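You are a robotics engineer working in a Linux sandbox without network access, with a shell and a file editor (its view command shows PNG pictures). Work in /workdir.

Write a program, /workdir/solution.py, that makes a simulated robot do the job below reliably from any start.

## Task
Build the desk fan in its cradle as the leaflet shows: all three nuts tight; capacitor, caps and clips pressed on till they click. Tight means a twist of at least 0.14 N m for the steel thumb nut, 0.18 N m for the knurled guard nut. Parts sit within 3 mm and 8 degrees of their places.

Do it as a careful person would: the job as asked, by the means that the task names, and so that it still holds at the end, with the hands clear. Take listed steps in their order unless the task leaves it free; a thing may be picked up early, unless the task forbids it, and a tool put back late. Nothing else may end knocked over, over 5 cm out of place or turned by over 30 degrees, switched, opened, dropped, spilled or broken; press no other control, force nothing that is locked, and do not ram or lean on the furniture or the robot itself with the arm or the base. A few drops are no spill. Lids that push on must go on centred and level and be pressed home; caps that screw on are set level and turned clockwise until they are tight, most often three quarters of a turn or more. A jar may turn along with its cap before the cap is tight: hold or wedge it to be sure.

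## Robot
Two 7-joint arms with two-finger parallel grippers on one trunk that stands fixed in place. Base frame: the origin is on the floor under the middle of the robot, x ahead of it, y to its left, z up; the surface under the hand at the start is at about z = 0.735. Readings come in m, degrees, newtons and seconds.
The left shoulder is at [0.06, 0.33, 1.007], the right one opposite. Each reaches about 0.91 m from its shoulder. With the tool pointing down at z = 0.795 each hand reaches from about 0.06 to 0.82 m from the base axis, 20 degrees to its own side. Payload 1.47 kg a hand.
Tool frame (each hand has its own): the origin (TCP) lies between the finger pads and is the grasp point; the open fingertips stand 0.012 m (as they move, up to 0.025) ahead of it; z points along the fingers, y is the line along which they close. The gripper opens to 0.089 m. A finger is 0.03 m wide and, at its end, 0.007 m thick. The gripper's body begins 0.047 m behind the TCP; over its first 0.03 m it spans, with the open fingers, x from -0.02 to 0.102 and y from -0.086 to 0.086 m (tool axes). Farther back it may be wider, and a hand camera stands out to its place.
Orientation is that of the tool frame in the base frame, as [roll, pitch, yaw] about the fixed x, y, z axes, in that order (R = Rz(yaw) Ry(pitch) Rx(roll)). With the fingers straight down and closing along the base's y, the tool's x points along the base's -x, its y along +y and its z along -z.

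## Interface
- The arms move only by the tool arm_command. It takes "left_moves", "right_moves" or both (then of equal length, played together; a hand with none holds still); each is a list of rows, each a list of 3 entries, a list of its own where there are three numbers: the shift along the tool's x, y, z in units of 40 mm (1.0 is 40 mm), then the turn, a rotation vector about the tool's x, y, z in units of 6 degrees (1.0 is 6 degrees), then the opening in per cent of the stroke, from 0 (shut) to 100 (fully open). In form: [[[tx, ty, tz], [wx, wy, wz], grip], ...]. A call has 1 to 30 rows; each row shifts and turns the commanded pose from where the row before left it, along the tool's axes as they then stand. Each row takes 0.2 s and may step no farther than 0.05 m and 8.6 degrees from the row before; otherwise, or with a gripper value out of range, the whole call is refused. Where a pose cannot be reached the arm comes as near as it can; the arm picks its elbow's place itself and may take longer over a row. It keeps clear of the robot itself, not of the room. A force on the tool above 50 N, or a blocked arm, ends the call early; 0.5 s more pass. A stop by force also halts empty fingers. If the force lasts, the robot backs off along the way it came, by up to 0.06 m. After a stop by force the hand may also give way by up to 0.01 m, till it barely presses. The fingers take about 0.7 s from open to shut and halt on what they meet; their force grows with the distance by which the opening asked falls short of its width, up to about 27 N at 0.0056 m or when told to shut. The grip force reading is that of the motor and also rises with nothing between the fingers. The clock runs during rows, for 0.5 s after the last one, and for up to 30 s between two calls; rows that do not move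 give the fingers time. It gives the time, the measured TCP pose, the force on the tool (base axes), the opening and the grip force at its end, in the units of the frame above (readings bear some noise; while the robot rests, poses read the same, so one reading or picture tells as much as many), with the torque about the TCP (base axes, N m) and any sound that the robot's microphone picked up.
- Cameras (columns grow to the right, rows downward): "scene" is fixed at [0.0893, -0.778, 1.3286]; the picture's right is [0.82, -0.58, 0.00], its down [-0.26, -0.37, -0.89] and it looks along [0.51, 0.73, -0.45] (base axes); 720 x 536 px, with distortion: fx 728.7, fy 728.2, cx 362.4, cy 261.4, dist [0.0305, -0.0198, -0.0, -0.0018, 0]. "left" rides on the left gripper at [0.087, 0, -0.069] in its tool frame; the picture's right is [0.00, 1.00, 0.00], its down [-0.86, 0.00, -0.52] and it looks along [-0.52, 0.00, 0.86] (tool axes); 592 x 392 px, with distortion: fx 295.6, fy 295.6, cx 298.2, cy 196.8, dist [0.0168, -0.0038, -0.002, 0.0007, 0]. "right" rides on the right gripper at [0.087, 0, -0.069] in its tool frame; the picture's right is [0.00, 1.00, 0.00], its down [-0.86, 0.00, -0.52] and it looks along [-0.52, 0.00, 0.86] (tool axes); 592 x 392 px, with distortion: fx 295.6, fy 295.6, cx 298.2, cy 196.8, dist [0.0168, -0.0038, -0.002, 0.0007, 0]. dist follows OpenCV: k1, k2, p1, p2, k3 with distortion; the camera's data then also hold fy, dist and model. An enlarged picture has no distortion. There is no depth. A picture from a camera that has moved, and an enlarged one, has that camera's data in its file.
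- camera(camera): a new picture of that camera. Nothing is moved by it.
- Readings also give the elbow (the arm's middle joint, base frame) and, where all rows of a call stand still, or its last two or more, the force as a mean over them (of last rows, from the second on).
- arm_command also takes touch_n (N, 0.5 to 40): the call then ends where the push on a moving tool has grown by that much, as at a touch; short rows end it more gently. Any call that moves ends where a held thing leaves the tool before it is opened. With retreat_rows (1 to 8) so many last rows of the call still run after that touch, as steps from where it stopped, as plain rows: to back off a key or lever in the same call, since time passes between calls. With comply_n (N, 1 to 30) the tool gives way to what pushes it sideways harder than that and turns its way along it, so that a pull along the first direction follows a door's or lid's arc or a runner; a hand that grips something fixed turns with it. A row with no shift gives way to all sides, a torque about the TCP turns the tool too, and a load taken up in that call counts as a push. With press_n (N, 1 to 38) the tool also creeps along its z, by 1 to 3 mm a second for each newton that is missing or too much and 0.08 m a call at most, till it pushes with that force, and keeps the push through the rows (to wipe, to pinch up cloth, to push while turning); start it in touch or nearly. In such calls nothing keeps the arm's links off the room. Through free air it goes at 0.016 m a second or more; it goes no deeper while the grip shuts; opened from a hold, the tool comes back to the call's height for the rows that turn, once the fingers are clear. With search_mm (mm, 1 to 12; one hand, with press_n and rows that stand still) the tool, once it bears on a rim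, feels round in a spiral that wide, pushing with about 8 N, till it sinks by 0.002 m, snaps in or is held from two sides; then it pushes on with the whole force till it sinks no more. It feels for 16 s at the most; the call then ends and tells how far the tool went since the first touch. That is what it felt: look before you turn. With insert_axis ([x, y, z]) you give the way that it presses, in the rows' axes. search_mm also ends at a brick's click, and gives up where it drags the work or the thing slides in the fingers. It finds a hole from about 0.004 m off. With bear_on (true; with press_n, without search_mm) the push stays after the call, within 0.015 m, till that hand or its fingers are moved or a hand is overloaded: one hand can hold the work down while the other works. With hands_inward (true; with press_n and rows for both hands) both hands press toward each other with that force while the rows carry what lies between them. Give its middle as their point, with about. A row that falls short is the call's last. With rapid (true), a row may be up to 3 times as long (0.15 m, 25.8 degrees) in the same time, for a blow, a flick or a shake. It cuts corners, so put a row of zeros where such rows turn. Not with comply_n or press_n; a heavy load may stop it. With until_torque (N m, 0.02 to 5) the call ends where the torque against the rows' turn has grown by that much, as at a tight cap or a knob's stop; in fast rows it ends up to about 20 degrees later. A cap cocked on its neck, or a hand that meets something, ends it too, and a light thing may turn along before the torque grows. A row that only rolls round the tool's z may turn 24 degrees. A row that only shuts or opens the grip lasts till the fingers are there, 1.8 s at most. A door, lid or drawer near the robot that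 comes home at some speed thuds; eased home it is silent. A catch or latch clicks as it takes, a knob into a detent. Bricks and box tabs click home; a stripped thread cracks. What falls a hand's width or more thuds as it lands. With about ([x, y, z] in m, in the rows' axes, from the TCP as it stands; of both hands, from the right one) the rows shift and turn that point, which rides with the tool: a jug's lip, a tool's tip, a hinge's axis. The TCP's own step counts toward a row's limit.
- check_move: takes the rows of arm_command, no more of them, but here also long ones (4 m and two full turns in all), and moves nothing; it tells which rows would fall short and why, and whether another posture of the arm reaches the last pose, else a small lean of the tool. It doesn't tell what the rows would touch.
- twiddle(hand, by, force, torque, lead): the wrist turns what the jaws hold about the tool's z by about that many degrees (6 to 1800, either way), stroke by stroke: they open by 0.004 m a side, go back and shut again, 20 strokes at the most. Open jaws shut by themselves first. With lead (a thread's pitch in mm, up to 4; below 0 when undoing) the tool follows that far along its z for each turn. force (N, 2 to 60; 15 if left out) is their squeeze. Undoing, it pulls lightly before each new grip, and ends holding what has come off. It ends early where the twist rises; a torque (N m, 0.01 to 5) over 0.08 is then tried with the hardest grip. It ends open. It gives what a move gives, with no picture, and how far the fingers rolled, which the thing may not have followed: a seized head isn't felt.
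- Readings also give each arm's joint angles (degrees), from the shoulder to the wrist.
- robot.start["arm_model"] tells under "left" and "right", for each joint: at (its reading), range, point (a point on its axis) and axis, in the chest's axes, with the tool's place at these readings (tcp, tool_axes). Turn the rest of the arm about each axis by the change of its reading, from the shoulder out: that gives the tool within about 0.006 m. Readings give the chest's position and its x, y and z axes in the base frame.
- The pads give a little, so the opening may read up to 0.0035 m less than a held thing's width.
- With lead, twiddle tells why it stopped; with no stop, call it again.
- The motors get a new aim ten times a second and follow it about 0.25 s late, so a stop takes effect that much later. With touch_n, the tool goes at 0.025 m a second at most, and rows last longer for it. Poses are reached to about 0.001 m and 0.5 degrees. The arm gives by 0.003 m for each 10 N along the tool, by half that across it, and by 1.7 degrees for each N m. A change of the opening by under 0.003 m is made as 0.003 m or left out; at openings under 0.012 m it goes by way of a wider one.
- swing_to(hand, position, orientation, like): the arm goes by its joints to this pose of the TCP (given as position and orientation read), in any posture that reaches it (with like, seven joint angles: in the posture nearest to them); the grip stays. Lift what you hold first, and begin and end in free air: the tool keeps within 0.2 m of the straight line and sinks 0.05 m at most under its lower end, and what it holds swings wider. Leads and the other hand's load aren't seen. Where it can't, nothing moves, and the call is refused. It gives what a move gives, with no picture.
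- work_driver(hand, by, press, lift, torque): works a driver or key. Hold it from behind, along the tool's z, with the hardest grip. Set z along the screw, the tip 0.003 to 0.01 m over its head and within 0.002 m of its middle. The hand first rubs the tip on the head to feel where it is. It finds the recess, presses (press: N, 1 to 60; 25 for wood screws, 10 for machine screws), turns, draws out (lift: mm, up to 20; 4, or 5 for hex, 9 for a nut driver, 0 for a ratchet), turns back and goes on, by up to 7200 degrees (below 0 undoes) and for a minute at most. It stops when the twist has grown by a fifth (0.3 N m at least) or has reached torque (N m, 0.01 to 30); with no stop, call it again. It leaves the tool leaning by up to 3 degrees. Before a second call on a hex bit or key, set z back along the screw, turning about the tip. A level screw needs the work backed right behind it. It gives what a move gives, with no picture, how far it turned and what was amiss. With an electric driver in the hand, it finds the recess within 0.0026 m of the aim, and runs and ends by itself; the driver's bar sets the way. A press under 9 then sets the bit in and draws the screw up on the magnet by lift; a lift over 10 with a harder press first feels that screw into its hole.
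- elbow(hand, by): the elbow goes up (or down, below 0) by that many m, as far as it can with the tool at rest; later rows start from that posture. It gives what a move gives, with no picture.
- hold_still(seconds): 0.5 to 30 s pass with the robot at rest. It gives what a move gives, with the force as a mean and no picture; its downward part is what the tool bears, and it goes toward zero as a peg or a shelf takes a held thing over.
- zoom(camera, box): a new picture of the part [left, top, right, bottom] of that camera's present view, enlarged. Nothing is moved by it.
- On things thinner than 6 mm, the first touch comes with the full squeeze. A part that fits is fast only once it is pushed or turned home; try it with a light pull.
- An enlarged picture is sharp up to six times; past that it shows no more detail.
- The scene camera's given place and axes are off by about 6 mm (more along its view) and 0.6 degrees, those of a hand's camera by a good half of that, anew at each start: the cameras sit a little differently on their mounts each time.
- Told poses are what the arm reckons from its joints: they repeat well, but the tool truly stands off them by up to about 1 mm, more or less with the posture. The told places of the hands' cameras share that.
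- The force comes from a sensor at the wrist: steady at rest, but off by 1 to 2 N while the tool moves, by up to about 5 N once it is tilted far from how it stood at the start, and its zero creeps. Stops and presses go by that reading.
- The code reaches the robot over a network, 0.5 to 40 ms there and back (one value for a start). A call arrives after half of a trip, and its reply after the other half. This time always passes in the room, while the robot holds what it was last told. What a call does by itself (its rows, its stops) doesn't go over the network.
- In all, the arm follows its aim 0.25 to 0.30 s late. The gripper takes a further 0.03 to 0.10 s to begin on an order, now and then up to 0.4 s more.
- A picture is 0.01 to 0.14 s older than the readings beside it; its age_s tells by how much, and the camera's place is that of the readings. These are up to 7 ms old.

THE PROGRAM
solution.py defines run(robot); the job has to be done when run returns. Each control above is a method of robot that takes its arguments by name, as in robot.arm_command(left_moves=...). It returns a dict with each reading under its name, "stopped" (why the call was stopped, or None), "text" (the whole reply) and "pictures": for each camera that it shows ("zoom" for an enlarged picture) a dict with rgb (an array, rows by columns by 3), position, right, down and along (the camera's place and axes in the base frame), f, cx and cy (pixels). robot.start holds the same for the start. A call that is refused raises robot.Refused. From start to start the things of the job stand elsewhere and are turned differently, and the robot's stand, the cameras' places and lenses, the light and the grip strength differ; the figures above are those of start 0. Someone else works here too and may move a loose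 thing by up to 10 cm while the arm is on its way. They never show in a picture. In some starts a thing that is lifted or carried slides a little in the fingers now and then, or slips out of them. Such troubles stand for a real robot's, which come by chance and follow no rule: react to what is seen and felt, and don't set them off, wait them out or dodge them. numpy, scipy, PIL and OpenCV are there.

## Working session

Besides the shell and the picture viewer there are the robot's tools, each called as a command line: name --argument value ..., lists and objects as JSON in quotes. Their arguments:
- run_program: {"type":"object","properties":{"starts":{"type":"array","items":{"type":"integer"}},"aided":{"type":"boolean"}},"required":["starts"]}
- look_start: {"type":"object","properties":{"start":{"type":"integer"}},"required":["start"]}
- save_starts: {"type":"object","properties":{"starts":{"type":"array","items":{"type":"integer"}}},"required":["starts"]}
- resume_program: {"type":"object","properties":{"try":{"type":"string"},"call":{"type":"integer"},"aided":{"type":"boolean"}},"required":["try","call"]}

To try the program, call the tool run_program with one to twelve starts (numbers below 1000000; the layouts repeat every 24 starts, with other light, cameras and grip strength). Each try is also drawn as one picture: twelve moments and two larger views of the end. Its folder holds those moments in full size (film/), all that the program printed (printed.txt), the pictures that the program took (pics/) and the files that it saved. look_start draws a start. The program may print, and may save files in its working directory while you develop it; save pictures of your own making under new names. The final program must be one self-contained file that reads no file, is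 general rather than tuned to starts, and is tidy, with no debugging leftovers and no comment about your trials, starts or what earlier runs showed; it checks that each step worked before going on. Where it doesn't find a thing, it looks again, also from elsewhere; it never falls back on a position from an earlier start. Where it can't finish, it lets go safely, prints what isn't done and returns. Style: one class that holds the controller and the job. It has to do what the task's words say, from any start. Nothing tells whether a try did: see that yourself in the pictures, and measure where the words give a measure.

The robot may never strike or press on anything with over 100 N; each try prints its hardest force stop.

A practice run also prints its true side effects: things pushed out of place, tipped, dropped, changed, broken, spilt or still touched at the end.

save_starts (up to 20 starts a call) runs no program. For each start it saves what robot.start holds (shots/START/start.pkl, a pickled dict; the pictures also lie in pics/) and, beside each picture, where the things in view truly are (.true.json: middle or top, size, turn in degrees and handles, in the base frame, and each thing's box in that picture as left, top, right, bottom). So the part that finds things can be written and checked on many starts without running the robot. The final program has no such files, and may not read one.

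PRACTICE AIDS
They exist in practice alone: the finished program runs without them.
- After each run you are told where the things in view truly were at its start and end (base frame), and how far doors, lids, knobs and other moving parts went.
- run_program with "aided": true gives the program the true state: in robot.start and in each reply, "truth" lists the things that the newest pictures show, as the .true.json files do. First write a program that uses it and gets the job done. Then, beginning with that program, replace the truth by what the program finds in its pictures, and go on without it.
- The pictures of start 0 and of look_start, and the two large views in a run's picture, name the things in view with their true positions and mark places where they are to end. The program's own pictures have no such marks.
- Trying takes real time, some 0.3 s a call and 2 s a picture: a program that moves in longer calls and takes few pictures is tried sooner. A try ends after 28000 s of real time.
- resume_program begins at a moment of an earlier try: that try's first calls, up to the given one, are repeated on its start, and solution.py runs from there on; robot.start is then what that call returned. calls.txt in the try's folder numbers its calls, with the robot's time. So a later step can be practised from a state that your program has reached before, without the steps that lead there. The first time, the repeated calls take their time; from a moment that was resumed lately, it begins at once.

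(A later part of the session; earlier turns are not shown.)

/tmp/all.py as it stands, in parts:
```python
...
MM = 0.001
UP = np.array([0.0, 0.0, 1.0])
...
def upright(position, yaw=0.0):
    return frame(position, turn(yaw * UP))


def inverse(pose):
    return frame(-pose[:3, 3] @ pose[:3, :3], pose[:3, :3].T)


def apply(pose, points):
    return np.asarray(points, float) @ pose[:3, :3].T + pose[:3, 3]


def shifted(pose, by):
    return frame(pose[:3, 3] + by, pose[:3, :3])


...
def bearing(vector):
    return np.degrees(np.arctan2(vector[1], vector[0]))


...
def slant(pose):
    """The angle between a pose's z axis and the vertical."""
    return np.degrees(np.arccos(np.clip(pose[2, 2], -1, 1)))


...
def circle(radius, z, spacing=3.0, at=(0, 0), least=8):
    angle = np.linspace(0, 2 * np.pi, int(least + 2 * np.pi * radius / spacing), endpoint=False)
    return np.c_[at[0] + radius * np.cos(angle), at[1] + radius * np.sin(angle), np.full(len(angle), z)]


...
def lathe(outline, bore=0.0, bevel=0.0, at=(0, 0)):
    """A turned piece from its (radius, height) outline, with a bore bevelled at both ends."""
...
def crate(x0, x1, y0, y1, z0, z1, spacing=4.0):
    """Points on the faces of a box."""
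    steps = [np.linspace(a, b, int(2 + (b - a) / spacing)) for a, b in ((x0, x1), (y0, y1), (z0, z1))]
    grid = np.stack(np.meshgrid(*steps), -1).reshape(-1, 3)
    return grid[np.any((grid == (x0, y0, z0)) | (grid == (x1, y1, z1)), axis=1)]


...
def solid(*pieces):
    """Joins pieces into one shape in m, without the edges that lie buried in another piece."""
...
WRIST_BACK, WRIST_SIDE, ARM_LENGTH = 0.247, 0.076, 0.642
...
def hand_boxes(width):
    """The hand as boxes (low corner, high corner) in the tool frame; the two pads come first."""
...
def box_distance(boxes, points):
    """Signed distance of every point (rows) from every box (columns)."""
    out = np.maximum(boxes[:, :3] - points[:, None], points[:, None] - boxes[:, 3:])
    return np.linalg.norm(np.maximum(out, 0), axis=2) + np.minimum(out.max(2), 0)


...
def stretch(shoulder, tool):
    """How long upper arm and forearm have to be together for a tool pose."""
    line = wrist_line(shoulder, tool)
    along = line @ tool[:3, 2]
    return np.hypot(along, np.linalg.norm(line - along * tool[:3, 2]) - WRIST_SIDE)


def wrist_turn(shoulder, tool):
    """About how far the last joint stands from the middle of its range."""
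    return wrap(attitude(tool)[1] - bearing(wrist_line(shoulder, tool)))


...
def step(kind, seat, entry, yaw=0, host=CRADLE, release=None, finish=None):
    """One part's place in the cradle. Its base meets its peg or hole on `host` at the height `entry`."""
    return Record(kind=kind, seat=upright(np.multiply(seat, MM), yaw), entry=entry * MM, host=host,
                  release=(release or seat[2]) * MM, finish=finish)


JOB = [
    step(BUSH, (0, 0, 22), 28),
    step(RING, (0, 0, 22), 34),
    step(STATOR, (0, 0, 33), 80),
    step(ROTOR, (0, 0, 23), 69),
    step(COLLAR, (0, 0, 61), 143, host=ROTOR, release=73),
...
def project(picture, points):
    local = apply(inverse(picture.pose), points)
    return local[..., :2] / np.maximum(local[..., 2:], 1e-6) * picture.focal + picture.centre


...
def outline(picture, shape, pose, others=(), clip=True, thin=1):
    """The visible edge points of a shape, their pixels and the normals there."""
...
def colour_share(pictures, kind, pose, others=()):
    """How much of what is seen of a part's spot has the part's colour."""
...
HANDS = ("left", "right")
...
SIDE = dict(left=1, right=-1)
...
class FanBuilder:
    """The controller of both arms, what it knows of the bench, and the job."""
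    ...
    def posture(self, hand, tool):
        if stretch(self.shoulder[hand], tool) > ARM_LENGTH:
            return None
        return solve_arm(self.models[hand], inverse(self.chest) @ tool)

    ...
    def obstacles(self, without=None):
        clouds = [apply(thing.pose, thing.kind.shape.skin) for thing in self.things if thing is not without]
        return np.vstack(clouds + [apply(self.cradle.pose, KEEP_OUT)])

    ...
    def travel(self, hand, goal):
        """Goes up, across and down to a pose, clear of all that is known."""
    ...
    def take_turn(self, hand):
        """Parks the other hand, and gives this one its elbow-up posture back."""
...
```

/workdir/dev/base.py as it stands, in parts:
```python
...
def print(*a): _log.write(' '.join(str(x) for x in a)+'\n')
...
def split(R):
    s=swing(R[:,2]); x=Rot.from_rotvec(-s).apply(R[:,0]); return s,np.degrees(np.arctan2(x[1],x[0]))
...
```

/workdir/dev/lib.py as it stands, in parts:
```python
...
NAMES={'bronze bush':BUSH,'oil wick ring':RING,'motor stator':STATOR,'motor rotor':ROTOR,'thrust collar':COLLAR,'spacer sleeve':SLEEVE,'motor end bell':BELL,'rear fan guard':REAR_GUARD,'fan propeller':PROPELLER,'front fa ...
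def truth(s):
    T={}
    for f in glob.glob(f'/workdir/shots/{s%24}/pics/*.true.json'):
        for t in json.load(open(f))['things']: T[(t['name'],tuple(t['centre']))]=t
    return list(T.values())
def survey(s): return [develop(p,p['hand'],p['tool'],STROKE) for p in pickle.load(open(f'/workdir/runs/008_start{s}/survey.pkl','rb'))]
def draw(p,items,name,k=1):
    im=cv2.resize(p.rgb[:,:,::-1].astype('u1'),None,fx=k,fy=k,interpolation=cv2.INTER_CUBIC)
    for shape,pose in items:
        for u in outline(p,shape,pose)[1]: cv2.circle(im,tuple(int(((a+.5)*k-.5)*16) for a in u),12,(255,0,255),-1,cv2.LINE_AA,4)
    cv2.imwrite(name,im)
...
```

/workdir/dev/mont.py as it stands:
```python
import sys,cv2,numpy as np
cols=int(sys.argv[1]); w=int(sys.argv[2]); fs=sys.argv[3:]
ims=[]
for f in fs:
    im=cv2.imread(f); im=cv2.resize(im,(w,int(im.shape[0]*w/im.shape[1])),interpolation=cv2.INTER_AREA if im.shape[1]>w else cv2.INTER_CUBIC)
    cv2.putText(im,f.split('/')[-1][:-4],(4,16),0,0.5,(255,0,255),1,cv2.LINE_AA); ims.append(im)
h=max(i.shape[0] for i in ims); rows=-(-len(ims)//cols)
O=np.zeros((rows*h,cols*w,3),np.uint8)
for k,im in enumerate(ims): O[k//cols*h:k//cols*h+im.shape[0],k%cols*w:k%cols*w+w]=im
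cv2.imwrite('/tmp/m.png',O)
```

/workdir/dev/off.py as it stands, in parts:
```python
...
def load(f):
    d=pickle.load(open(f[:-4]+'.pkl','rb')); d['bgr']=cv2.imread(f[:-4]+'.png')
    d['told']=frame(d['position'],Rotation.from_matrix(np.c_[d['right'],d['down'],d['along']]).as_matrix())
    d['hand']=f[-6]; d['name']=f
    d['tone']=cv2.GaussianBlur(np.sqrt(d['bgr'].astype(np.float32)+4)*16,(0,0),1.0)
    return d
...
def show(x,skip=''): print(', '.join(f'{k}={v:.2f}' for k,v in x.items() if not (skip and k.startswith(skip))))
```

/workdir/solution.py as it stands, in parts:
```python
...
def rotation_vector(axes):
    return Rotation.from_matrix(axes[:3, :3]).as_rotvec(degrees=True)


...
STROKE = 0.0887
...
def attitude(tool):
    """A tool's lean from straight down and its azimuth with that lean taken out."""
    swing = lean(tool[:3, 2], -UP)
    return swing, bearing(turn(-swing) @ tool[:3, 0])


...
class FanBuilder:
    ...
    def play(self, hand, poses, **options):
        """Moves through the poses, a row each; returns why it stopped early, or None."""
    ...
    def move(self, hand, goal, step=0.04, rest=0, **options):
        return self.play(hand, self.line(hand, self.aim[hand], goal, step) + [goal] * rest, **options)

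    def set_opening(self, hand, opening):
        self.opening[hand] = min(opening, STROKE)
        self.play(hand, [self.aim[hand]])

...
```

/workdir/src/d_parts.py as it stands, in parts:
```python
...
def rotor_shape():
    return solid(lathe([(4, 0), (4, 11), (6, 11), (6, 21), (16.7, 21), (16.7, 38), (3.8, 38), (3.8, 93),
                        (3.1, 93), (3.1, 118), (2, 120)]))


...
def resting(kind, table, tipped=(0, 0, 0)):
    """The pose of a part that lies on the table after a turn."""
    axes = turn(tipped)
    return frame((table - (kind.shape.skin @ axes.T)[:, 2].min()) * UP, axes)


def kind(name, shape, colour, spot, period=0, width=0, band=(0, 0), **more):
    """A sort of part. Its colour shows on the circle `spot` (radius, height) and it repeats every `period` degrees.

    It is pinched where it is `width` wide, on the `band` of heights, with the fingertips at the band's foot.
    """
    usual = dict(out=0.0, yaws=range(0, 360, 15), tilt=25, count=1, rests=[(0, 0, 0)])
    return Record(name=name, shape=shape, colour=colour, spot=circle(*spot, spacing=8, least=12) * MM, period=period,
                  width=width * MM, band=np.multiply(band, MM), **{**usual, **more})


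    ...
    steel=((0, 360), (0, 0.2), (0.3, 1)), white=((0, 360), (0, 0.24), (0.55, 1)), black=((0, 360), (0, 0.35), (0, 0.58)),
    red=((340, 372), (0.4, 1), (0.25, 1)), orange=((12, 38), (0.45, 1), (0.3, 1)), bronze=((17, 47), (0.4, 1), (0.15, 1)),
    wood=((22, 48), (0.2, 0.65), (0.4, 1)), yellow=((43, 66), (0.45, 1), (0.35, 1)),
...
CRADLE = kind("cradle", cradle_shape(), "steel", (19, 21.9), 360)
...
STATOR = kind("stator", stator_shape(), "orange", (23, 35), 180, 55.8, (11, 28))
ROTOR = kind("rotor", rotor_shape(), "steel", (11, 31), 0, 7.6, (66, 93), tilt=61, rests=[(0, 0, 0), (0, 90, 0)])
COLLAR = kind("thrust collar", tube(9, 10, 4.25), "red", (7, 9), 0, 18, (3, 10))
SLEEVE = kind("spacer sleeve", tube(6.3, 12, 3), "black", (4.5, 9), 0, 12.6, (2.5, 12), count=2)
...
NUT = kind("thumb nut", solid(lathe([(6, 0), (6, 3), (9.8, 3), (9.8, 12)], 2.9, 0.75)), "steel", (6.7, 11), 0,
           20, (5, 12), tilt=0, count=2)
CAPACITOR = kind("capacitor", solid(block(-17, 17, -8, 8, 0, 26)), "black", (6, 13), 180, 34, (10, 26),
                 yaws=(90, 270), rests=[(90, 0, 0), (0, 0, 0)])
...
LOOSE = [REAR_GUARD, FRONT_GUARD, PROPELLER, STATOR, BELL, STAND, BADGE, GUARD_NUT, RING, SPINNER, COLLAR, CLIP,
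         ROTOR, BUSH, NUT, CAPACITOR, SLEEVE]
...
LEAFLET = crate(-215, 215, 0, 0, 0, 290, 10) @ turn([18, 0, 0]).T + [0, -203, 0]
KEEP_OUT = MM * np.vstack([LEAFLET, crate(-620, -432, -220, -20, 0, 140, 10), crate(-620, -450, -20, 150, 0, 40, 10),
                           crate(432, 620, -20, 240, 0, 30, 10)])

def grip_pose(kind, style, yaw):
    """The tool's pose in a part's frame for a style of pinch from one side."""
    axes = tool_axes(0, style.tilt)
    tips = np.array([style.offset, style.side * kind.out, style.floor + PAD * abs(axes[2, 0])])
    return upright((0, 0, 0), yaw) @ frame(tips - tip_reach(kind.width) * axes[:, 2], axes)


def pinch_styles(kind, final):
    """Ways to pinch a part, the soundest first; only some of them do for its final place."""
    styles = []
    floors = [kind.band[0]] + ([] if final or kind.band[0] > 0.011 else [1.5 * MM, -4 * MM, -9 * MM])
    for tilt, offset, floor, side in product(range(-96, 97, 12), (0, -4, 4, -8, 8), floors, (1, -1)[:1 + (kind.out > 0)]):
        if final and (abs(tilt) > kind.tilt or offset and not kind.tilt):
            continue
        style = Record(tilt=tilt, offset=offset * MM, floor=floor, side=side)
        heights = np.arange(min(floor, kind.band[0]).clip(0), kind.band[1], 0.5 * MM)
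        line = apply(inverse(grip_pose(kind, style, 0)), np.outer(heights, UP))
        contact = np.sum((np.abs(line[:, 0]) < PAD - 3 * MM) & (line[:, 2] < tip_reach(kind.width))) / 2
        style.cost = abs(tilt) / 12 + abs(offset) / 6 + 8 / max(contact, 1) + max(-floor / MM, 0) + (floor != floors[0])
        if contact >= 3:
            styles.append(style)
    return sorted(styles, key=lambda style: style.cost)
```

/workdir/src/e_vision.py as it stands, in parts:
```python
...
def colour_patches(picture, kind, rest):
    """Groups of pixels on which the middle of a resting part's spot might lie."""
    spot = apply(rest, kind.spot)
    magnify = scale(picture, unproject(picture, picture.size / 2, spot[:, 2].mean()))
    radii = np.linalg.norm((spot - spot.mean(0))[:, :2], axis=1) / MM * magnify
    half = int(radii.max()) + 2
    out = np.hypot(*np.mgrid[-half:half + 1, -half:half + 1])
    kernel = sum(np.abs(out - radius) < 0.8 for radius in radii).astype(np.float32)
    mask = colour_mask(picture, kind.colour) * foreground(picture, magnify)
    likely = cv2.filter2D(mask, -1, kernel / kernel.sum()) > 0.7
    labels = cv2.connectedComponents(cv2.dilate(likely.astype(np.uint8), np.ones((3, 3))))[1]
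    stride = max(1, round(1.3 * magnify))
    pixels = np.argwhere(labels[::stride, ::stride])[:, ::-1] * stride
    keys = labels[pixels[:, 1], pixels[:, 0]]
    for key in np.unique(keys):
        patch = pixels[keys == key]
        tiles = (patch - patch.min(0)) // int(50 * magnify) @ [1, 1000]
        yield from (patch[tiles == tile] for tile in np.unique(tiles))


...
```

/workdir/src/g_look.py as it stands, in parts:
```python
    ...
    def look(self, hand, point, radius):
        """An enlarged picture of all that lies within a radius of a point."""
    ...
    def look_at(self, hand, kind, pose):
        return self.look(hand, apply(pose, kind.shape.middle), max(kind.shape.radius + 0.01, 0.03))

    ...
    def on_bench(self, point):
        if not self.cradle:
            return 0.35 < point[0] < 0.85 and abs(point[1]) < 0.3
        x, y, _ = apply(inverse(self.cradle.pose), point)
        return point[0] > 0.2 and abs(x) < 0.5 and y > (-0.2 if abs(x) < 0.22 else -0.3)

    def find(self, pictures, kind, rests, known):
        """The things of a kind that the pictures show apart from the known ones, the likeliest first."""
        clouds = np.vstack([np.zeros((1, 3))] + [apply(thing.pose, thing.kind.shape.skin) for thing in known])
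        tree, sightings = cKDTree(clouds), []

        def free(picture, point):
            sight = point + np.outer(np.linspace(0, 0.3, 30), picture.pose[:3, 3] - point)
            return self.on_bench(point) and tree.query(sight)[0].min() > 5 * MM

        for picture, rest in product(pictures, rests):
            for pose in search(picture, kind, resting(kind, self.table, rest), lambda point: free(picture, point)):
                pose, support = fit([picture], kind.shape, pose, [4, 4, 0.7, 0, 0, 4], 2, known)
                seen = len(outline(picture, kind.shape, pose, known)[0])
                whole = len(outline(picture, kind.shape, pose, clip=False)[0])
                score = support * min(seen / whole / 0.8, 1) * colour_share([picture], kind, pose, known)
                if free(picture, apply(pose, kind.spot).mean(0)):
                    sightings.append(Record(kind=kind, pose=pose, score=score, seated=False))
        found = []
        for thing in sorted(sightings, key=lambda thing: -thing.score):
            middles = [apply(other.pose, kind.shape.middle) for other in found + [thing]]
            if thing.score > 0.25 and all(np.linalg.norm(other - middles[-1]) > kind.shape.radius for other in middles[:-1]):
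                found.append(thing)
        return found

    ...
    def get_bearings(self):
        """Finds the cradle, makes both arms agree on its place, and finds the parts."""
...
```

View /tmp/m.png

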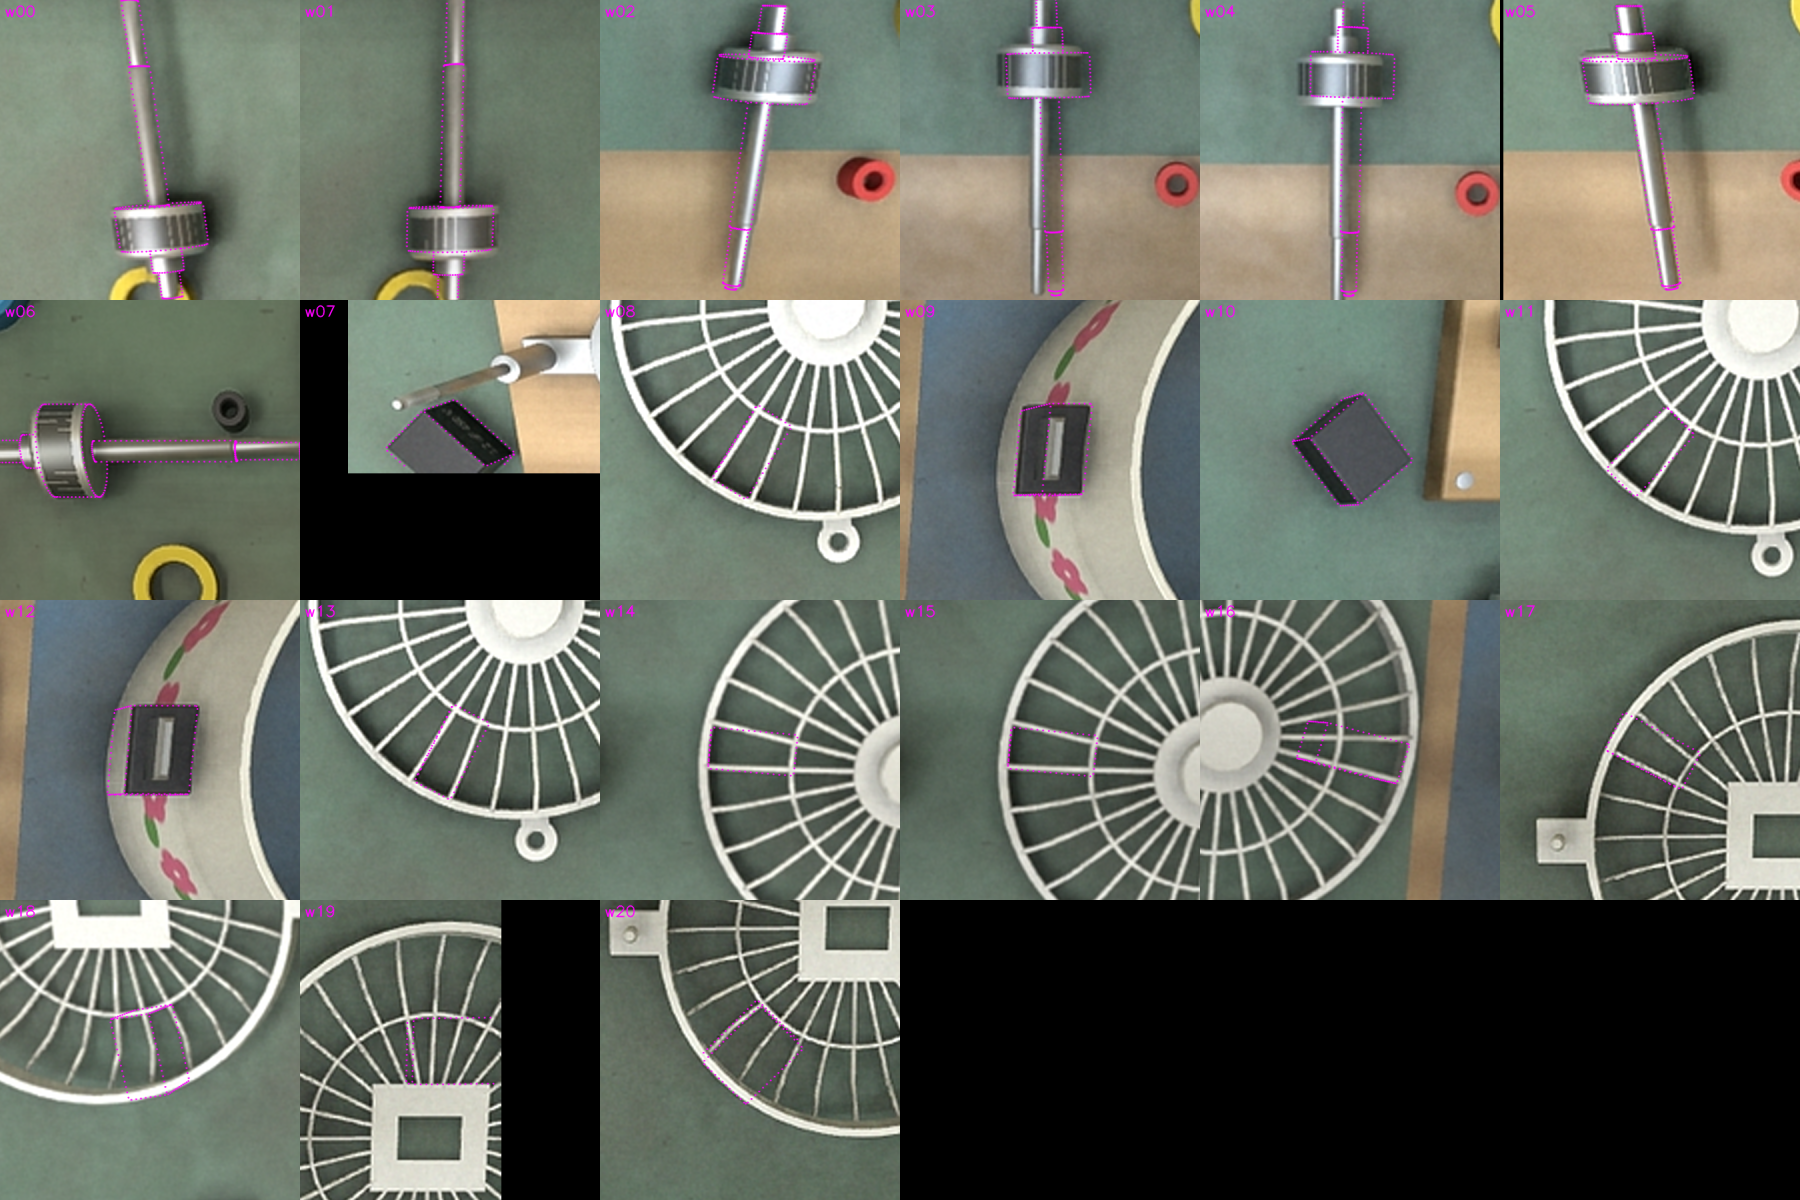

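```bash
cd /workdir && python3 - <<'E'
s=open('src/d_parts.py').read()
s=s.replace("""    return solid(lathe([(4, 0), (4, 11), (6, 11), (6, 21), (16.7, 21), (16.7, 38), (3.8, 38), (3.8, 93),
                        (3.1, 93), (3.1, 118), (2, 120)]))""","""    return solid(lathe([(4, 0), (4, 12), (6, 12), (6, 18), (16.7, 18), (16.7, 20.8), (16.7, 35.5), (16.7, 38.3),
                        (3.9, 38.3), (3.9, 94), (3.1, 94), (3.1, 118.5), (2, 120)]))""")
s=s.replace('"steel", (11, 31)','"grey", (9, 29)').replace("    red=((340","    grey=((0, 360), (0, 0.25), (0.15, 1)),\n    red=((340")
s=s.replace("spot=circle(*spot, spacing=8, least=12) * MM","spot=spot * MM").replace('''    usual = dict(''','''    spot = circle(*spot, spacing=8, least=12) if len(spot) == 2 else spot
    usual = dict(''').replace('"black", (6, 13), 180','"black", crate(-12, 12, -4, 4, 5, 21, 9), 180')
s=s.replace('''KEEP_OUT = MM * np.vstack([LEAFLET, crate(-620, -432, -220, -20, 0, 140, 10), crate(-620, -450, -20, 150, 0, 40, 10),
                           crate(432, 620, -20, 240, 0, 30, 10)])''','''NEIGHBOURS = [(-620, -425, -220, -5, 0, 140), (-620, -440, -5, 150, 0, 40), (432, 620, -20, 240, 0, 30)]
KEEP_OUT = MM * np.vstack([LEAFLET] + [crate(*box, 10) for box in NEIGHBOURS])''')
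open('src/d_parts.py','w').write(s)
s=open('src/e_vision.py').read()
s=s.replace('''kernel.sum()) > 0.7
    labels = cv2.connectedComponents(cv2.dilate(likely.astype(np.uint8), np.ones((3, 3))))[1]''','''kernel.sum()) > (0.7 if abs(rest[2, 2]) > 0.99 else 0.55)
    labels = cv2.connectedComponents(cv2.dilate(likely.astype(np.uint8), np.ones((5, 5))))[1]''')
open('src/e_vision.py','w').write(s)
s=open('src/g_look.py').read()
s=s.replace('''        x, y, _ = apply(inverse(self.cradle.pose), point)
        return point[0] > 0.2 and abs(x) < 0.5 and y > (-0.2 if abs(x) < 0.22 else -0.3)''','''        x, y, _ = apply(inverse(self.cradle.pose), point) / MM
        return (point[0] > 0.2 and abs(x) < 520 and y > (-200 if abs(x) < 220 else -300)
                and not any(x0 < x < x1 and y0 < y < y1 for x0, x1, y0, y1, _, _ in NEIGHBOURS))''')
s=s.replace("> kind.shape.radius for other","> 1.3 * kind.shape.radius for other")
open('src/g_look.py','w').write(s)
E
cat > src/h_plan.py <<'E'

    # ------------------------------------------------------------ planning

    def strain(self, hand, tool):
        """What a tool pose asks of an arm; infinite where it is out of reach."""
        shoulder = self.shoulder[hand]
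        length = max(stretch(shoulder, tool), stretch(shoulder, shifted(tool, 0.07 * UP)))
        twist, across = abs(wrist_turn(shoulder, tool)), -SIDE[hand] * tool[1, 3]
        if length > ARM_LENGTH or twist > 158 or across > 0.22 or abs(tool[2, 1]) > 0.2 or tool[2, 2] > -0.45:
            return np.inf
        return max(length - 0.59, 0) * 40 + (twist / 160) ** 2 + max(across, 0) * 5

    def crowding(self, tool, kind, opening, cloud):
        """What it costs to come down to a pose among the obstacles; infinite where the hand would touch them."""
        skin = apply(tool, np.vstack([hand_boxes(width)[:, corner] for width in (opening, kind.width)
                                      for corner in product((0, 3), (1, 4), (2, 5))]).reshape(-1, 3))
        heights = skin[:, 2].reshape(16, -1).min(0) - self.table
        if heights[:2].min() < MM or heights[2:].min() < 4 * MM:
            return np.inf
        cloud = cloud[np.all((cloud > skin.min(0) - 0.01) & (cloud < skin.max(0) + (0.01, 0.01, 0.1)), axis=1)]
        gaps = np.full(2, 0.01)
        for width, rise in ((kind.width, 0), (opening, 0), (opening, 0.015), (opening, 0.04), (opening, 0.08)):
            distance = box_distance(hand_boxes(width), apply(inverse(tool), cloud - rise * UP))
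            gaps = np.minimum(gaps, (distance[:, :2].min(initial=1), distance[:, 2:].min(initial=1) - 1.5 * MM))
            if gaps.min() < 0.6 * MM:
                return np.inf
        return np.sum(np.maximum(6 * MM - gaps, 0)) / (2 * MM)

    def plan(self, thing, start, goal, final, period):
        """The cheapest way to take a thing from one pose to another, or None."""
        kind, cloud, best = thing.kind, self.obstacles(thing), Record(cost=np.inf)
        for style in pinch_styles(kind, final):
            if style.cost >= best.cost:
                break
            grips = {yaw: grip_pose(kind, style, yaw) for yaw in kind.yaws}
            end = shifted(goal, max(1.5 * MM - style.floor, 0) * UP) if style.floor < 0 else goal
            for gap, hand in product((5 * MM, 2.5 * MM), HANDS):
                opening, sides = kind.width + 2 * gap, []
                for pose in (start, end):
                    costs = {yaw: self.strain(hand, pose @ grip) for yaw, grip in grips.items()}
                    sides.append({yaw: cost for yaw, cost in costs.items() if cost < np.inf})
                known = {}

                def crowd(side, yaw):
                    if (side, yaw) not in known:
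                        tool = (start, end)[side] @ grips[yaw]
                        known[side, yaw] = self.crowding(tool, kind, opening, cloud) + fouling(kind, grips[yaw], opening)
                    return known[side, yaw]

                base = style.cost + (gap < 4 * MM) + 0.3 * (hand != self.working)
                pairs = sorted((base + sides[0][a] + sides[1][b], a, b) for a, b in product(*sides)
                               if not period or (a - b) % period == 0)
                for cost, a, b in pairs:
                    if cost >= best.cost:
                        break
                    cost += crowd(0, a)
                    if cost < best.cost and cost + crowd(1, b) < best.cost and all(
                            self.posture(hand, tool) is not None for tool in (start @ grips[a], end @ grips[b])):
                        best = Record(cost=cost + crowd(1, b), hand=hand, style=style, grip=grips[a], opening=opening,
                                      goal=end @ grips[b] @ inverse(grips[a]))
        return best if best.cost < np.inf else None

    def free_spots(self, thing):
        """Places on the bench, well within reach, where a thing can be set down; the roomiest first."""
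        tree = cKDTree(self.obstacles(thing)[:, :2])
        spots = np.array(list(product(np.arange(0.34, 0.64, 0.02), np.arange(-0.3, 0.31, 0.02))))
        room = np.minimum(tree.query(spots)[0] - thing.kind.shape.radius, 0.06)
        merit = room - 0.05 * np.linalg.norm(spots - (0.48, thing.pose[1, 3] / 2), axis=1)
        return [np.r_[spots[k], 0] for k in np.argsort(-merit)[:30:6] if room[k] > 0.005]

    def plan_relay(self, thing, goal):
        """A way to set a thing down where it can be taken to its goal, or at least nearer to standing."""
        kind = thing.kind
        for spot in self.free_spots(thing):
            if kind is ROTOR and slant(thing.pose) > 45:
                rests = [upright(spot, yaw) @ resting(kind, self.table, (0, 90, 0)) for yaw in range(0, 360, 45)]
            else:
                rests = [upright(spot + self.table * UP, bearing(goal[:3, 0]) + yaw) for yaw in (0, 45, -45, 90)]
            for rest in rests[:None if kind.period or kind is ROTOR else 1]:
                plan = self.plan(thing, thing.pose, rest, False, kind.period)
                if plan and self.plan(thing, rest, goal, True, kind.period):
                    return plan
        return None
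E
python3 - <<'E'
s=open('/workdir/src/d_parts.py').read()
s=s.replace('''def pinch_styles(''','''def fouling(kind, grip, opening):
    """Infinite where the hand would meet the part elsewhere than with its pads."""
    skin = apply(inverse(grip), kind.shape.skin)
    clear = (box_distance(hand_boxes(kind.width + 2.5 * MM), skin).min() > 0
             and box_distance(hand_boxes(opening), skin).min() > 0.3 * MM
             and box_distance(hand_boxes(kind.width)[10:], skin).min() > 3 * MM)
    return 0 if clear else np.inf


def pinch_styles(''').replace("np.arange(min(floor, kind.band[0]).clip(0),","np.arange(max(floor, 0),")
open('/workdir/src/d_parts.py','w').write(s)
E
cat > /tmp/c2.py <<'E'
exec(open('/workdir/dev/lib.py').read())
def fake(s):
    st=pickle.load(open(f'/workdir/shots/{s}/start.pkl','rb')); b=FanBuilder(Record(start=st)); return b
for s in map(int,sys.argv[1:]):
    t0=time.time(); P=survey(s); TR=truth(s); b=fake(s)
    b.cradle=b.find(P,CRADLE,CRADLE.rests,[])[0]; b.cradle.seated=True; b.things=[b.cradle]; t1=time.time()
    def who(e):
        c=apply(e.pose,e.kind.shape.middle)
        if not any(e.kind is k for k in NAMES.values()): return '?'
        return '*' if any(NAMES.get(t['name']) is e.kind and np.linalg.norm((t['centre']-c)[:2])<0.018 for t in TR) else 'x'
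    out=[]
    for k in LOOSE:
        F=b.find(P,k,k.rests,b.things); b.things+=F[:k.count]
        if k in (ROTOR,NUT,CAPACITOR,SLEEVE): out.append(k.name.replace(' ','')[:7]+' '+','.join(f'{e.score*100:.0f}{who(e)}' for e in F[:k.count+1]))
    print(s,f'{t1-t0:.0f}s {time.time()-t1:.0f}s','; '.join(out))
    pickle.dump([(t.kind.name,t.pose) for t in b.things],open(f'/workdir/dev/things{s}.pkl','wb'))
E
sed -i 's/k in (ROTOR,NUT,CAPACITOR,SLEEVE)/k.name in "rotor thumb nut capacitor spacer sleeve"/' /tmp/c2.py
export OMP_NUM_THREADS=1; (timeout 500 python3 -u /tmp/c2.py 5 4 7 8 > /tmp/o5 2>&1 & timeout 500 python3 -u /tmp/c2.py 16 10 11 23 > /tmp/o16 2>&1; wait); cat /tmp/o5 /tmp/o16
```

```text
5 27s 62s rotor 40x,39*; thumbnu 59*,58*,40x; capacit 58*,32x; spacers 56*,55*,28x
4 18s 49s rotor 55*,40x; thumbnu 69*,59*,39x; capacit 53*,30x; spacers 52*,48*
7 9s 52s rotor 52*,35x; thumbnu 71*,61*,41x; capacit 54*,37x; spacers 55*,51*,28x
8 16s 61s rotor 56*,35x; thumbnu 70*,61*,40x; capacit 61*,35x; spacers 60*,57*,36x
16 17s 53s rotor 52*,40x; thumbnu 74*,61*,37x; capacit 52*,42x; spacers 56*,54*,52*
10 22s 63s rotor 42x,42x; thumbnu 63*,62*,42x; capacit 54*,46x; spacers 62*,56*
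11 14s 48s rotor 36x,36*; thumbnu 65*,65*,41x; capacit 46*,33x; spacers 58*,58*,30x
23 22s 61s rotor 49*,37x; thumbnu 61*,55*,38x; capacit 52x,49*; spacers 55*,54*,50*
```

```bash
cd /workdir && sed -i 's/score=score, seated=False))/score=score, seated=False, picture=picture))/' src/g_look.py && cat >> dev/lib.py <<'E'
def crop(p,k,T,name,z=3):
    draw(p,[(k.shape,T)],'/tmp/t.png',z); im=cv2.imread('/tmp/t.png'); u=(project(p,apply(T,k.shape.middle))*z).astype(int)
    im=cv2.copyMakeBorder(im,400,400,400,400,0); cv2.imwrite(name,im[u[1]+175:u[1]+625,u[0]+175:u[0]+625])
KINDS={k.name:k for k in LOOSE+[CRADLE]}
def fake(s,upto=None):
    b=FanBuilder(Record(start=pickle.load(open(f'/workdir/shots/{s}/start.pkl','rb'))))
    b.things=[Record(kind=KINDS[n],pose=T,seated=n=='cradle') for n,T in pickle.load(open(f'/workdir/dev/things{s}.pkl','rb'))]; b.cradle=b.things[0]; return b
E
cat > /tmp/d.py <<'E'
exec(open('/workdir/dev/lib.py').read())
n=0
for s,k in ((5,ROTOR),(10,ROTOR),(11,ROTOR),(23,CAPACITOR),(10,CAPACITOR),(10,NUT)):
    b=fake(s); known=[t for t in b.things if t.kind is not k and t.kind.name!='rotor']
    for t in b.find(survey(s),k,k.rests,known)[:4]: crop(t.picture,k,t.pose,f'/tmp/w{n:02d}_{s}_{t.score*100:.0f}.png'); n+=1
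E
rm -f /tmp/w??*.png; OMP_NUM_THREADS=1 timeout 400 python3 /tmp/d.py; python3 dev/mont.py 8 225 /tmp/w??*.png
```

```text
(no output)
```

View /tmp/m.png

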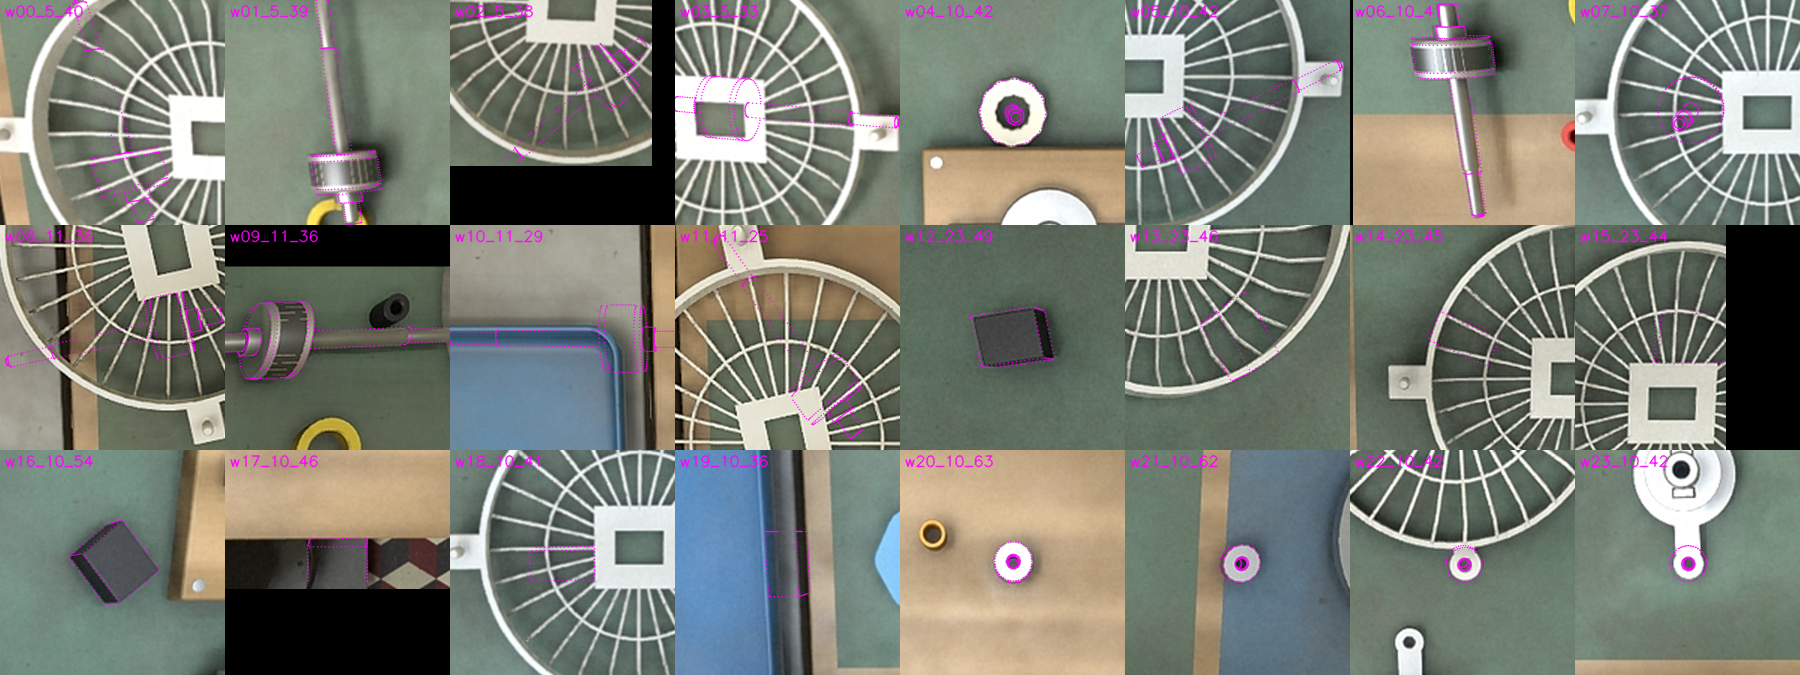

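```bash
cd /workdir && python3 - <<'E'
s=open('src/g_look.py').read()
s=s.replace('''            sight = point + np.outer(np.linspace(0, 0.3, 30), picture.pose[:3, 3] - point)
            return self.on_bench(point) and tree.query(sight)[0].min() > 5 * MM''','''            sight = point + np.outer(np.linspace(-0.1, 0.4, 70), picture.pose[:3, 3] - point)
            return self.on_bench(point) and tree.query(sight, distance_upper_bound=5 * MM)[0].min() > 5 * MM''')
s=s.replace("(point[0] > 0.2 and abs(x) < 520 and y > (-200 if abs(x) < 220 else -300)","(-520 < x < 480 and (-200 if abs(x) < 220 else -300) < y < 390")
open('src/g_look.py','w').write(s)
E
cat > src/i_job.py <<'E'

    # ------------------------------------------------------------ taking and placing

    def others(self, thing):
        return [other for other in self.things
                if other is not thing and np.linalg.norm((other.pose - thing.pose)[:3, 3]) < 0.22]

    def refit(self, pictures, thing, freedom, reach, **options):
        """Measures a thing anew, close to where it was; tells whether the pictures show it there."""
        others = self.others(thing)
        pose, support = fit(pictures, thing.kind.shape, thing.pose, freedom, reach, others, **options)
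        shown = support > 0.22 and colour_share(pictures, thing.kind, pose, others) > 0.5
        if shown:
            thing.pose = pose
        return shown

    def take(self, thing, plan):
        """Picks a thing up as planned, after a close look at it."""
        hand, kind = plan.hand, thing.kind
        self.take_turn(hand)
        self.opening[hand] = min(plan.opening + 0.02, STROKE)
        tool = thing.pose @ plan.grip
        self.travel(hand, shifted(tool, 0.06 * UP))
        pictures, level = [self.look_at(hand, kind, thing.pose)], [3, 3, 0.5, 0, 0, 3 * (kind.period > 0 or slant(thing.pose) > 45)]
        if not self.refit(pictures, thing, level, 4):
            raise RuntimeError(f"the {kind.name} is not where it was")
        self.set_opening(hand, plan.opening)
        if self.move(hand, shifted(thing.pose @ plan.grip, 0.015 * UP), step=0.015) or self.move(
                hand, thing.pose @ plan.grip, step=0.005, rest=1, touch_n=6):
            raise RuntimeError(f"the fingers met something on the way to the {kind.name}")
        pictures.append(self.look_at(hand, kind, thing.pose))
        if not self.refit(pictures, thing, level, 1.5):
            raise RuntimeError(f"the {kind.name} is not between the fingers")
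        if np.linalg.norm((thing.pose @ plan.grip - self.tool(hand))[:3, 3]) > 1.2 * MM:
            self.move(hand, thing.pose @ plan.grip, rest=1)
        self.set_opening(hand, 0)
        thing.held = inverse(self.tool(hand)) @ thing.pose
        thing.held[1, 3] = inverse(plan.grip)[1, 3]
        thing.width = self.width(hand)
        self.load[hand] = thing
        if not -4.5 * MM < thing.width - kind.width < 2 * MM:
            raise RuntimeError(f"the fingers did not close on the {kind.name}")
        self.move(hand, shifted(self.aim[hand], 0.02 * UP), step=0.007, rest=1)
        self.weigh_up(hand)

    def weigh_up(self, hand):
        """Measures how the load sits in the fingers."""
        thing, tool = self.load[hand], self.tool(hand)
        thing.pose = tool @ thing.held
        if self.width(hand) < thing.width - 2 * MM:
            raise RuntimeError(f"the {thing.kind.name} has slipped out of the fingers")
        picture = self.look_at(hand, thing.kind, thing.pose)
        pose, support = fit([picture], thing.kind.shape, thing.pose, [2, 0.5, 2, 1, 3, 1], 2, axes=tool[:3, :3],
                            pivot=apply(tool, (0, 0, 0.02)))
        return pose, support

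    def tool_for(self, hand, goal):
        """The tool pose that brings the load to a pose."""
        return goal @ inverse(self.load[hand].held)

    def let_go(self, hand, opening):
        thing = self.load[hand]
        thing.pose = self.tool(hand) @ thing.held
        self.set_opening(hand, opening)
        self.load[hand] = None

    def relay(self, thing, plan):
        """Sets the load down on the bench."""
        hand = plan.hand
        self.travel(hand, shifted(self.tool_for(hand, plan.goal), 0.012 * UP))
        self.weigh_up(hand)
        self.move(hand, shifted(self.tool_for(hand, plan.goal), -1 * MM * UP), step=0.003, touch_n=3)
        self.let_go(hand, plan.opening)
        thing.pose[2, 3] -= apply(thing.pose, thing.kind.shape.skin)[:, 2].min() - self.table
        self.move(hand, shifted(self.aim[hand], 0.06 * UP), step=0.015)

    def insert(self, step, plan):
        """Brings the load over its peg or hole and lowers it to its seat."""
        hand, thing = plan.hand, self.load[plan.hand]

        def at(height):
            goal = shifted(plan.goal, (height - step.release) * UP)
            if step.host is ROTOR:
                rotor = self.seated(ROTOR).pose
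                tip = apply(rotor, (0, 0, 0.12))
                goal[:2, 3] += (tip - plan.goal[:3, 3])[:2] * np.clip((height - step.entry + 0.03) / 0.02, 0, 1)
            return self.tool_for(hand, goal)

        self.travel(hand, at(step.entry + 0.012))
        self.weigh_up(hand)
        if step.host is ROTOR:
            rotor = self.seated(ROTOR)
            picture = self.look(hand, apply(rotor.pose, (0, 0, 0.1)), 0.04)
            self.refit([picture], rotor, [0, 0, 0, 2, 2, 0], 3, pivot=rotor.pose[:3, 3])
        self.move(hand, at(step.entry + 0.004), rest=1)
        heights = np.linspace(step.entry + 0.004, step.release - 2 * MM, int((step.entry - step.release) / 0.004) + 3)
        self.play(hand, [at(height) for height in heights[1:]], touch_n=4)
        return (self.tool(hand) @ thing.held)[2, 3] - self.table

    def seated(self, kind):
        return next(thing for thing in self.things if thing.kind is kind and thing.seated)

    def do(self, step):
        kind = step.kind
        seat = self.cradle.pose @ step.seat
        goal = shifted(seat, (step.release - step.seat[2, 3]) * UP)
        for _ in range(3):
            loose = [thing for thing in self.things if thing.kind is kind and not thing.seated]
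            plans = [(self.plan(thing, thing.pose, goal, True, kind.period), thing) for thing in loose]
            plans = [entry for entry in plans if entry[0]]
            if plans:
                break
            thing = loose[0]
            plan = self.plan_relay(thing, goal)
            self.take(thing, plan)
            self.relay(thing, plan)
        plan, thing = min(plans, key=lambda entry: entry[0].cost)
        self.take(thing, plan)
        self.insert(step, plan)
        hand = plan.hand
        self.let_go(hand, plan.opening)
        self.move(hand, shifted(self.aim[hand], 0.05 * UP), step=0.015, rest=1)
        thing.pose, thing.seated = shifted(plan.goal, (step.seat[2, 3] - step.release) * UP), True
        self.refit([self.look_at(hand, kind, thing.pose)], thing, [0.3, 0.3, 3, 2, 2, 1], 3, pivot=thing.pose[:3, 3])
E
cat > dev/tail.py <<'E'


# ======== dev tail
import pickle, json, os, time, traceback
np.set_printoptions(precision=1, suppress=True, linewidth=200)
_log = open('log.txt', 'w', buffering=1)
def L(*a): _log.write(' '.join(f'{x:.2f}' if isinstance(x, float) else str(x) for x in a) + '\n')
_K = {k.name: k for k in LOOSE + [CRADLE]}
class Spy:
    def __init__(s, r, n=0): s.r, s.n, s.start, s.Refused = r, n, r.start, r.Refused
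    def __getattr__(s, name):
        def call(**kw):
            s.n += 1
            out = getattr(s.r, name)(**kw)
            if name not in ('zoom', 'camera', 'check_move'):
                h = kw.get('hand') or ('left' if 'left_moves' in kw else 'right')
                opt = {k: v for k, v in kw.items() if k not in ('left_moves', 'right_moves', 'like', 'position', 'orientation', 'hand')}
                extra = {k: v for k, v in out.items() if k not in ('text', 'pictures', 'truth', 'clock', 'stopped', 'chest position', 'chest axes') and not k.startswith(('left_', 'right_'))}
                L(f'    #{s.n}', name[:5], h[0], len(kw.get(h + '_moves', [])), opt or '', 't', out['clock'], np.array(out[h + '_position']) * 1000, 'F', out[h + '_contact_force'], 'w', round(out[h + '_width'] * 1000, 1), out[h + '_gripper_force'], out['stopped'] or '', extra or '')
            return out
        return call
class P(pickle.Pickler):
    def persistent_id(s, o): return o.name if isinstance(o, Record) and hasattr(o, 'spot') else None
class U(pickle.Unpickler):
    def persistent_load(s, n): return _K[n]
def checkpoint(b, name):
    for t in b.things: t.__dict__.pop('picture', None)
    d = {k: v for k, v in b.__dict__.items() if k != 'robot'}; d['n'] = b.robot.n
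    P(open(f'ck_{name}.pkl', 'wb')).dump(d); L(f'== checkpoint {name} call {b.robot.n}')
_fit, _count, _B = fit, [0], [None]
def fit(pictures, shape, pose, freedom, reach=3.0, others=(), **kw):
    out, sup = _fit(pictures, shape, pose, freedom, reach, others, **kw)
    if traceback.extract_stack()[-2].name != 'find':
        ax = kw.get('axes', np.eye(3)); kind = next((k for k in _K.values() if k.shape is shape), None); _count[0] += 1
        pv = apply(inverse(pose), kw['pivot']) if kw.get('pivot') is not None else shape.middle
        rel = apply(inverse(_B[0].cradle.pose), out[:3, 3]) * 1000
        L(f'  fit{_count[0]}', traceback.extract_stack()[-2].name, kind and kind.name, 'sup', float(sup), 'col', float(colour_share(pictures, kind, out, others)) if kind else '', 'd', (apply(out, pv) - apply(pose, pv)) @ ax * 1000, rotation_vector(out @ inverse(pose)) @ ax, 'at', rel, 'slant', float(slant(out)))
        p = pictures[-1]; im = p.rgb[:, :, ::-1].astype('u1').copy()
        for u in outline(p, shape, out, others)[1]: cv2.circle(im, tuple(int(a * 16) for a in u), 14, (255, 0, 255), -1, cv2.LINE_AA, 4)
        cv2.imwrite(f'f{_count[0]:03d}.jpg', im)
    return out, sup
def _wrap(name, show):
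    f = getattr(FanBuilder, name)
    def g(self, *a, **k):
        t0 = time.time(); out = f(self, *a, **k); L(' ', name, f'{time.time() - t0:.0f}s', *show(self, a, out)); return out
    setattr(FanBuilder, name, g)
_wrap('plan', lambda b, a, o: [a[0].kind.name, o and (o.hand, round(o.cost, 1), o.style.tilt, o.style.offset * 1000, o.style.floor * 1000, 'open', round(o.opening * 1000), 'az', round(attitude(a[1] @ o.grip)[1]), round(attitude(o.goal @ o.grip)[1]))])
_wrap('insert', lambda b, a, o: ['height', o and o * 1000])
_wrap('calibrate', lambda b, a, o: [a[0], o[:3, 3] * 1000, float(bearing(o[:3, 0])), b.mount[a[0]][:3, 3] * 1000, rotation_vector(b.mount[a[0]]).round(2).tolist()])
_wrap('take_stock', lambda b, a, o: ['; '.join(f'{t.kind.name} {t.score:.2f} {(t.pose[:2, 3] * 1000).round()} {slant(t.pose):.0f}' for t in b.things if not t.seated)])
def run(robot):
    cfg = json.load(open('/workdir/dev/cfg.json'))
    if cfg.get('ck'):
        d = U(open(cfg['ck'], 'rb')).load(); b = FanBuilder.__new__(FanBuilder); n = d.pop('n'); b.__dict__.update(d); b.robot = Spy(robot, n)
    else: b = FanBuilder(Spy(robot))
    _B[0] = b
    try:
        if not cfg.get('ck'): b.get_bearings(); checkpoint(b, 0)
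        for i in range(cfg.get('first', 0), cfg.get('last', len(JOB))):
            L('STEP', i, JOB[i].kind.name); b.do(JOB[i]); checkpoint(b, i + 1)
        if cfg.get('extra'): exec(open(cfg['extra']).read(), dict(globals(), b=b))
    except Exception:
        L(traceback.format_exc()); print(traceback.format_exc()[-300:])
E
cat > dev/mk <<'E'
#!/bin/bash
# dev/mk [last] [run-dir first] [extra]
cd /workdir; cat src/*.py dev/tail.py > solution.py; python3 -m py_compile solution.py || exit 1
python3 - "$@" <<'P'
import sys,json,re
a=sys.argv[1:]; c={}
if a: c['last']=int(a[0])
if len(a)>2:
    c['ck']=f'/workdir/runs/{a[1]}/ck_{a[2]}.pkl'; c['first']=int(a[2])
    print(re.findall(f'== checkpoint {a[2]} call.*',open(f'/workdir/runs/{a[1]}/log.txt').read()))
if len(a)>3: c['extra']=a[3]
json.dump(c,open('/workdir/dev/cfg.json','w'))
P
E
chmod +x dev/mk; dev/mk 4
cat > /tmp/pl.py <<'E'
exec(open('/workdir/dev/lib.py').read())
for s in map(int,sys.argv[1:]):
    b=fake(s); out=[]
    for st in JOB:
        t0=time.time(); k=st.kind; seat=b.cradle.pose@st.seat; goal=shifted(seat,(st.release-st.seat[2,3])*UP)
        t=[t for t in b.things if t.kind is k and not t.seated][0]
        p=b.plan(t,t.pose,goal,True,k.period); r=''
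        if not p: p=b.plan_relay(t,goal); r='RELAY '
        out.append(f"{k.name.split()[-1]} {r}"+(f"{p.hand[0]} c{p.cost:.1f} t{p.style.tilt} o{p.style.offset*1000:.0f}" if p else 'NONE')+f" {time.time()-t0:.0f}s")
        t.pose=seat; t.seated=True
    print(s,' | '.join(out))
E
export OMP_NUM_THREADS=1; (timeout 300 python3 -u /tmp/pl.py 4 7 > /tmp/o5 2>&1 & timeout 300 python3 -u /tmp/pl.py 8 16 > /tmp/o16 2>&1; wait); cat /tmp/o5 /tmp/o16
```

```text
8 bush r c8.5 t-12 o8 1s | ring l c11.5 t-12 o0 4s | stator l c2.5 t-12 o0 0s | rotor r c5.0 t-48 o0 1s | collar l c5.7 t-12 o0 4s | sleeve l c8.7 t-24 o8 4s | sleeve RELAY l c11.1 t-60 o4 99s | bell r c5.0 t-24 o0 2s | nut RELAY r c1.5 t0 o0 0s | nut RELAY NONE 1s | capacitor RELAY l c7.7 t-48 o-4 3s | guard l c1.5 t0 o0 0s | nut RELAY l c5.5 t24 o-4 34s | propeller l c5.0 t-12 o4 0s | cap l c3.7 t-12 o0 1s | guard r c7.8 t-24 o4 0s | clip l c5.1 t0 o-8 8s | clip r c5.9 t-24 o0 7s | cap l c6.1 t-12 o0 7s
```

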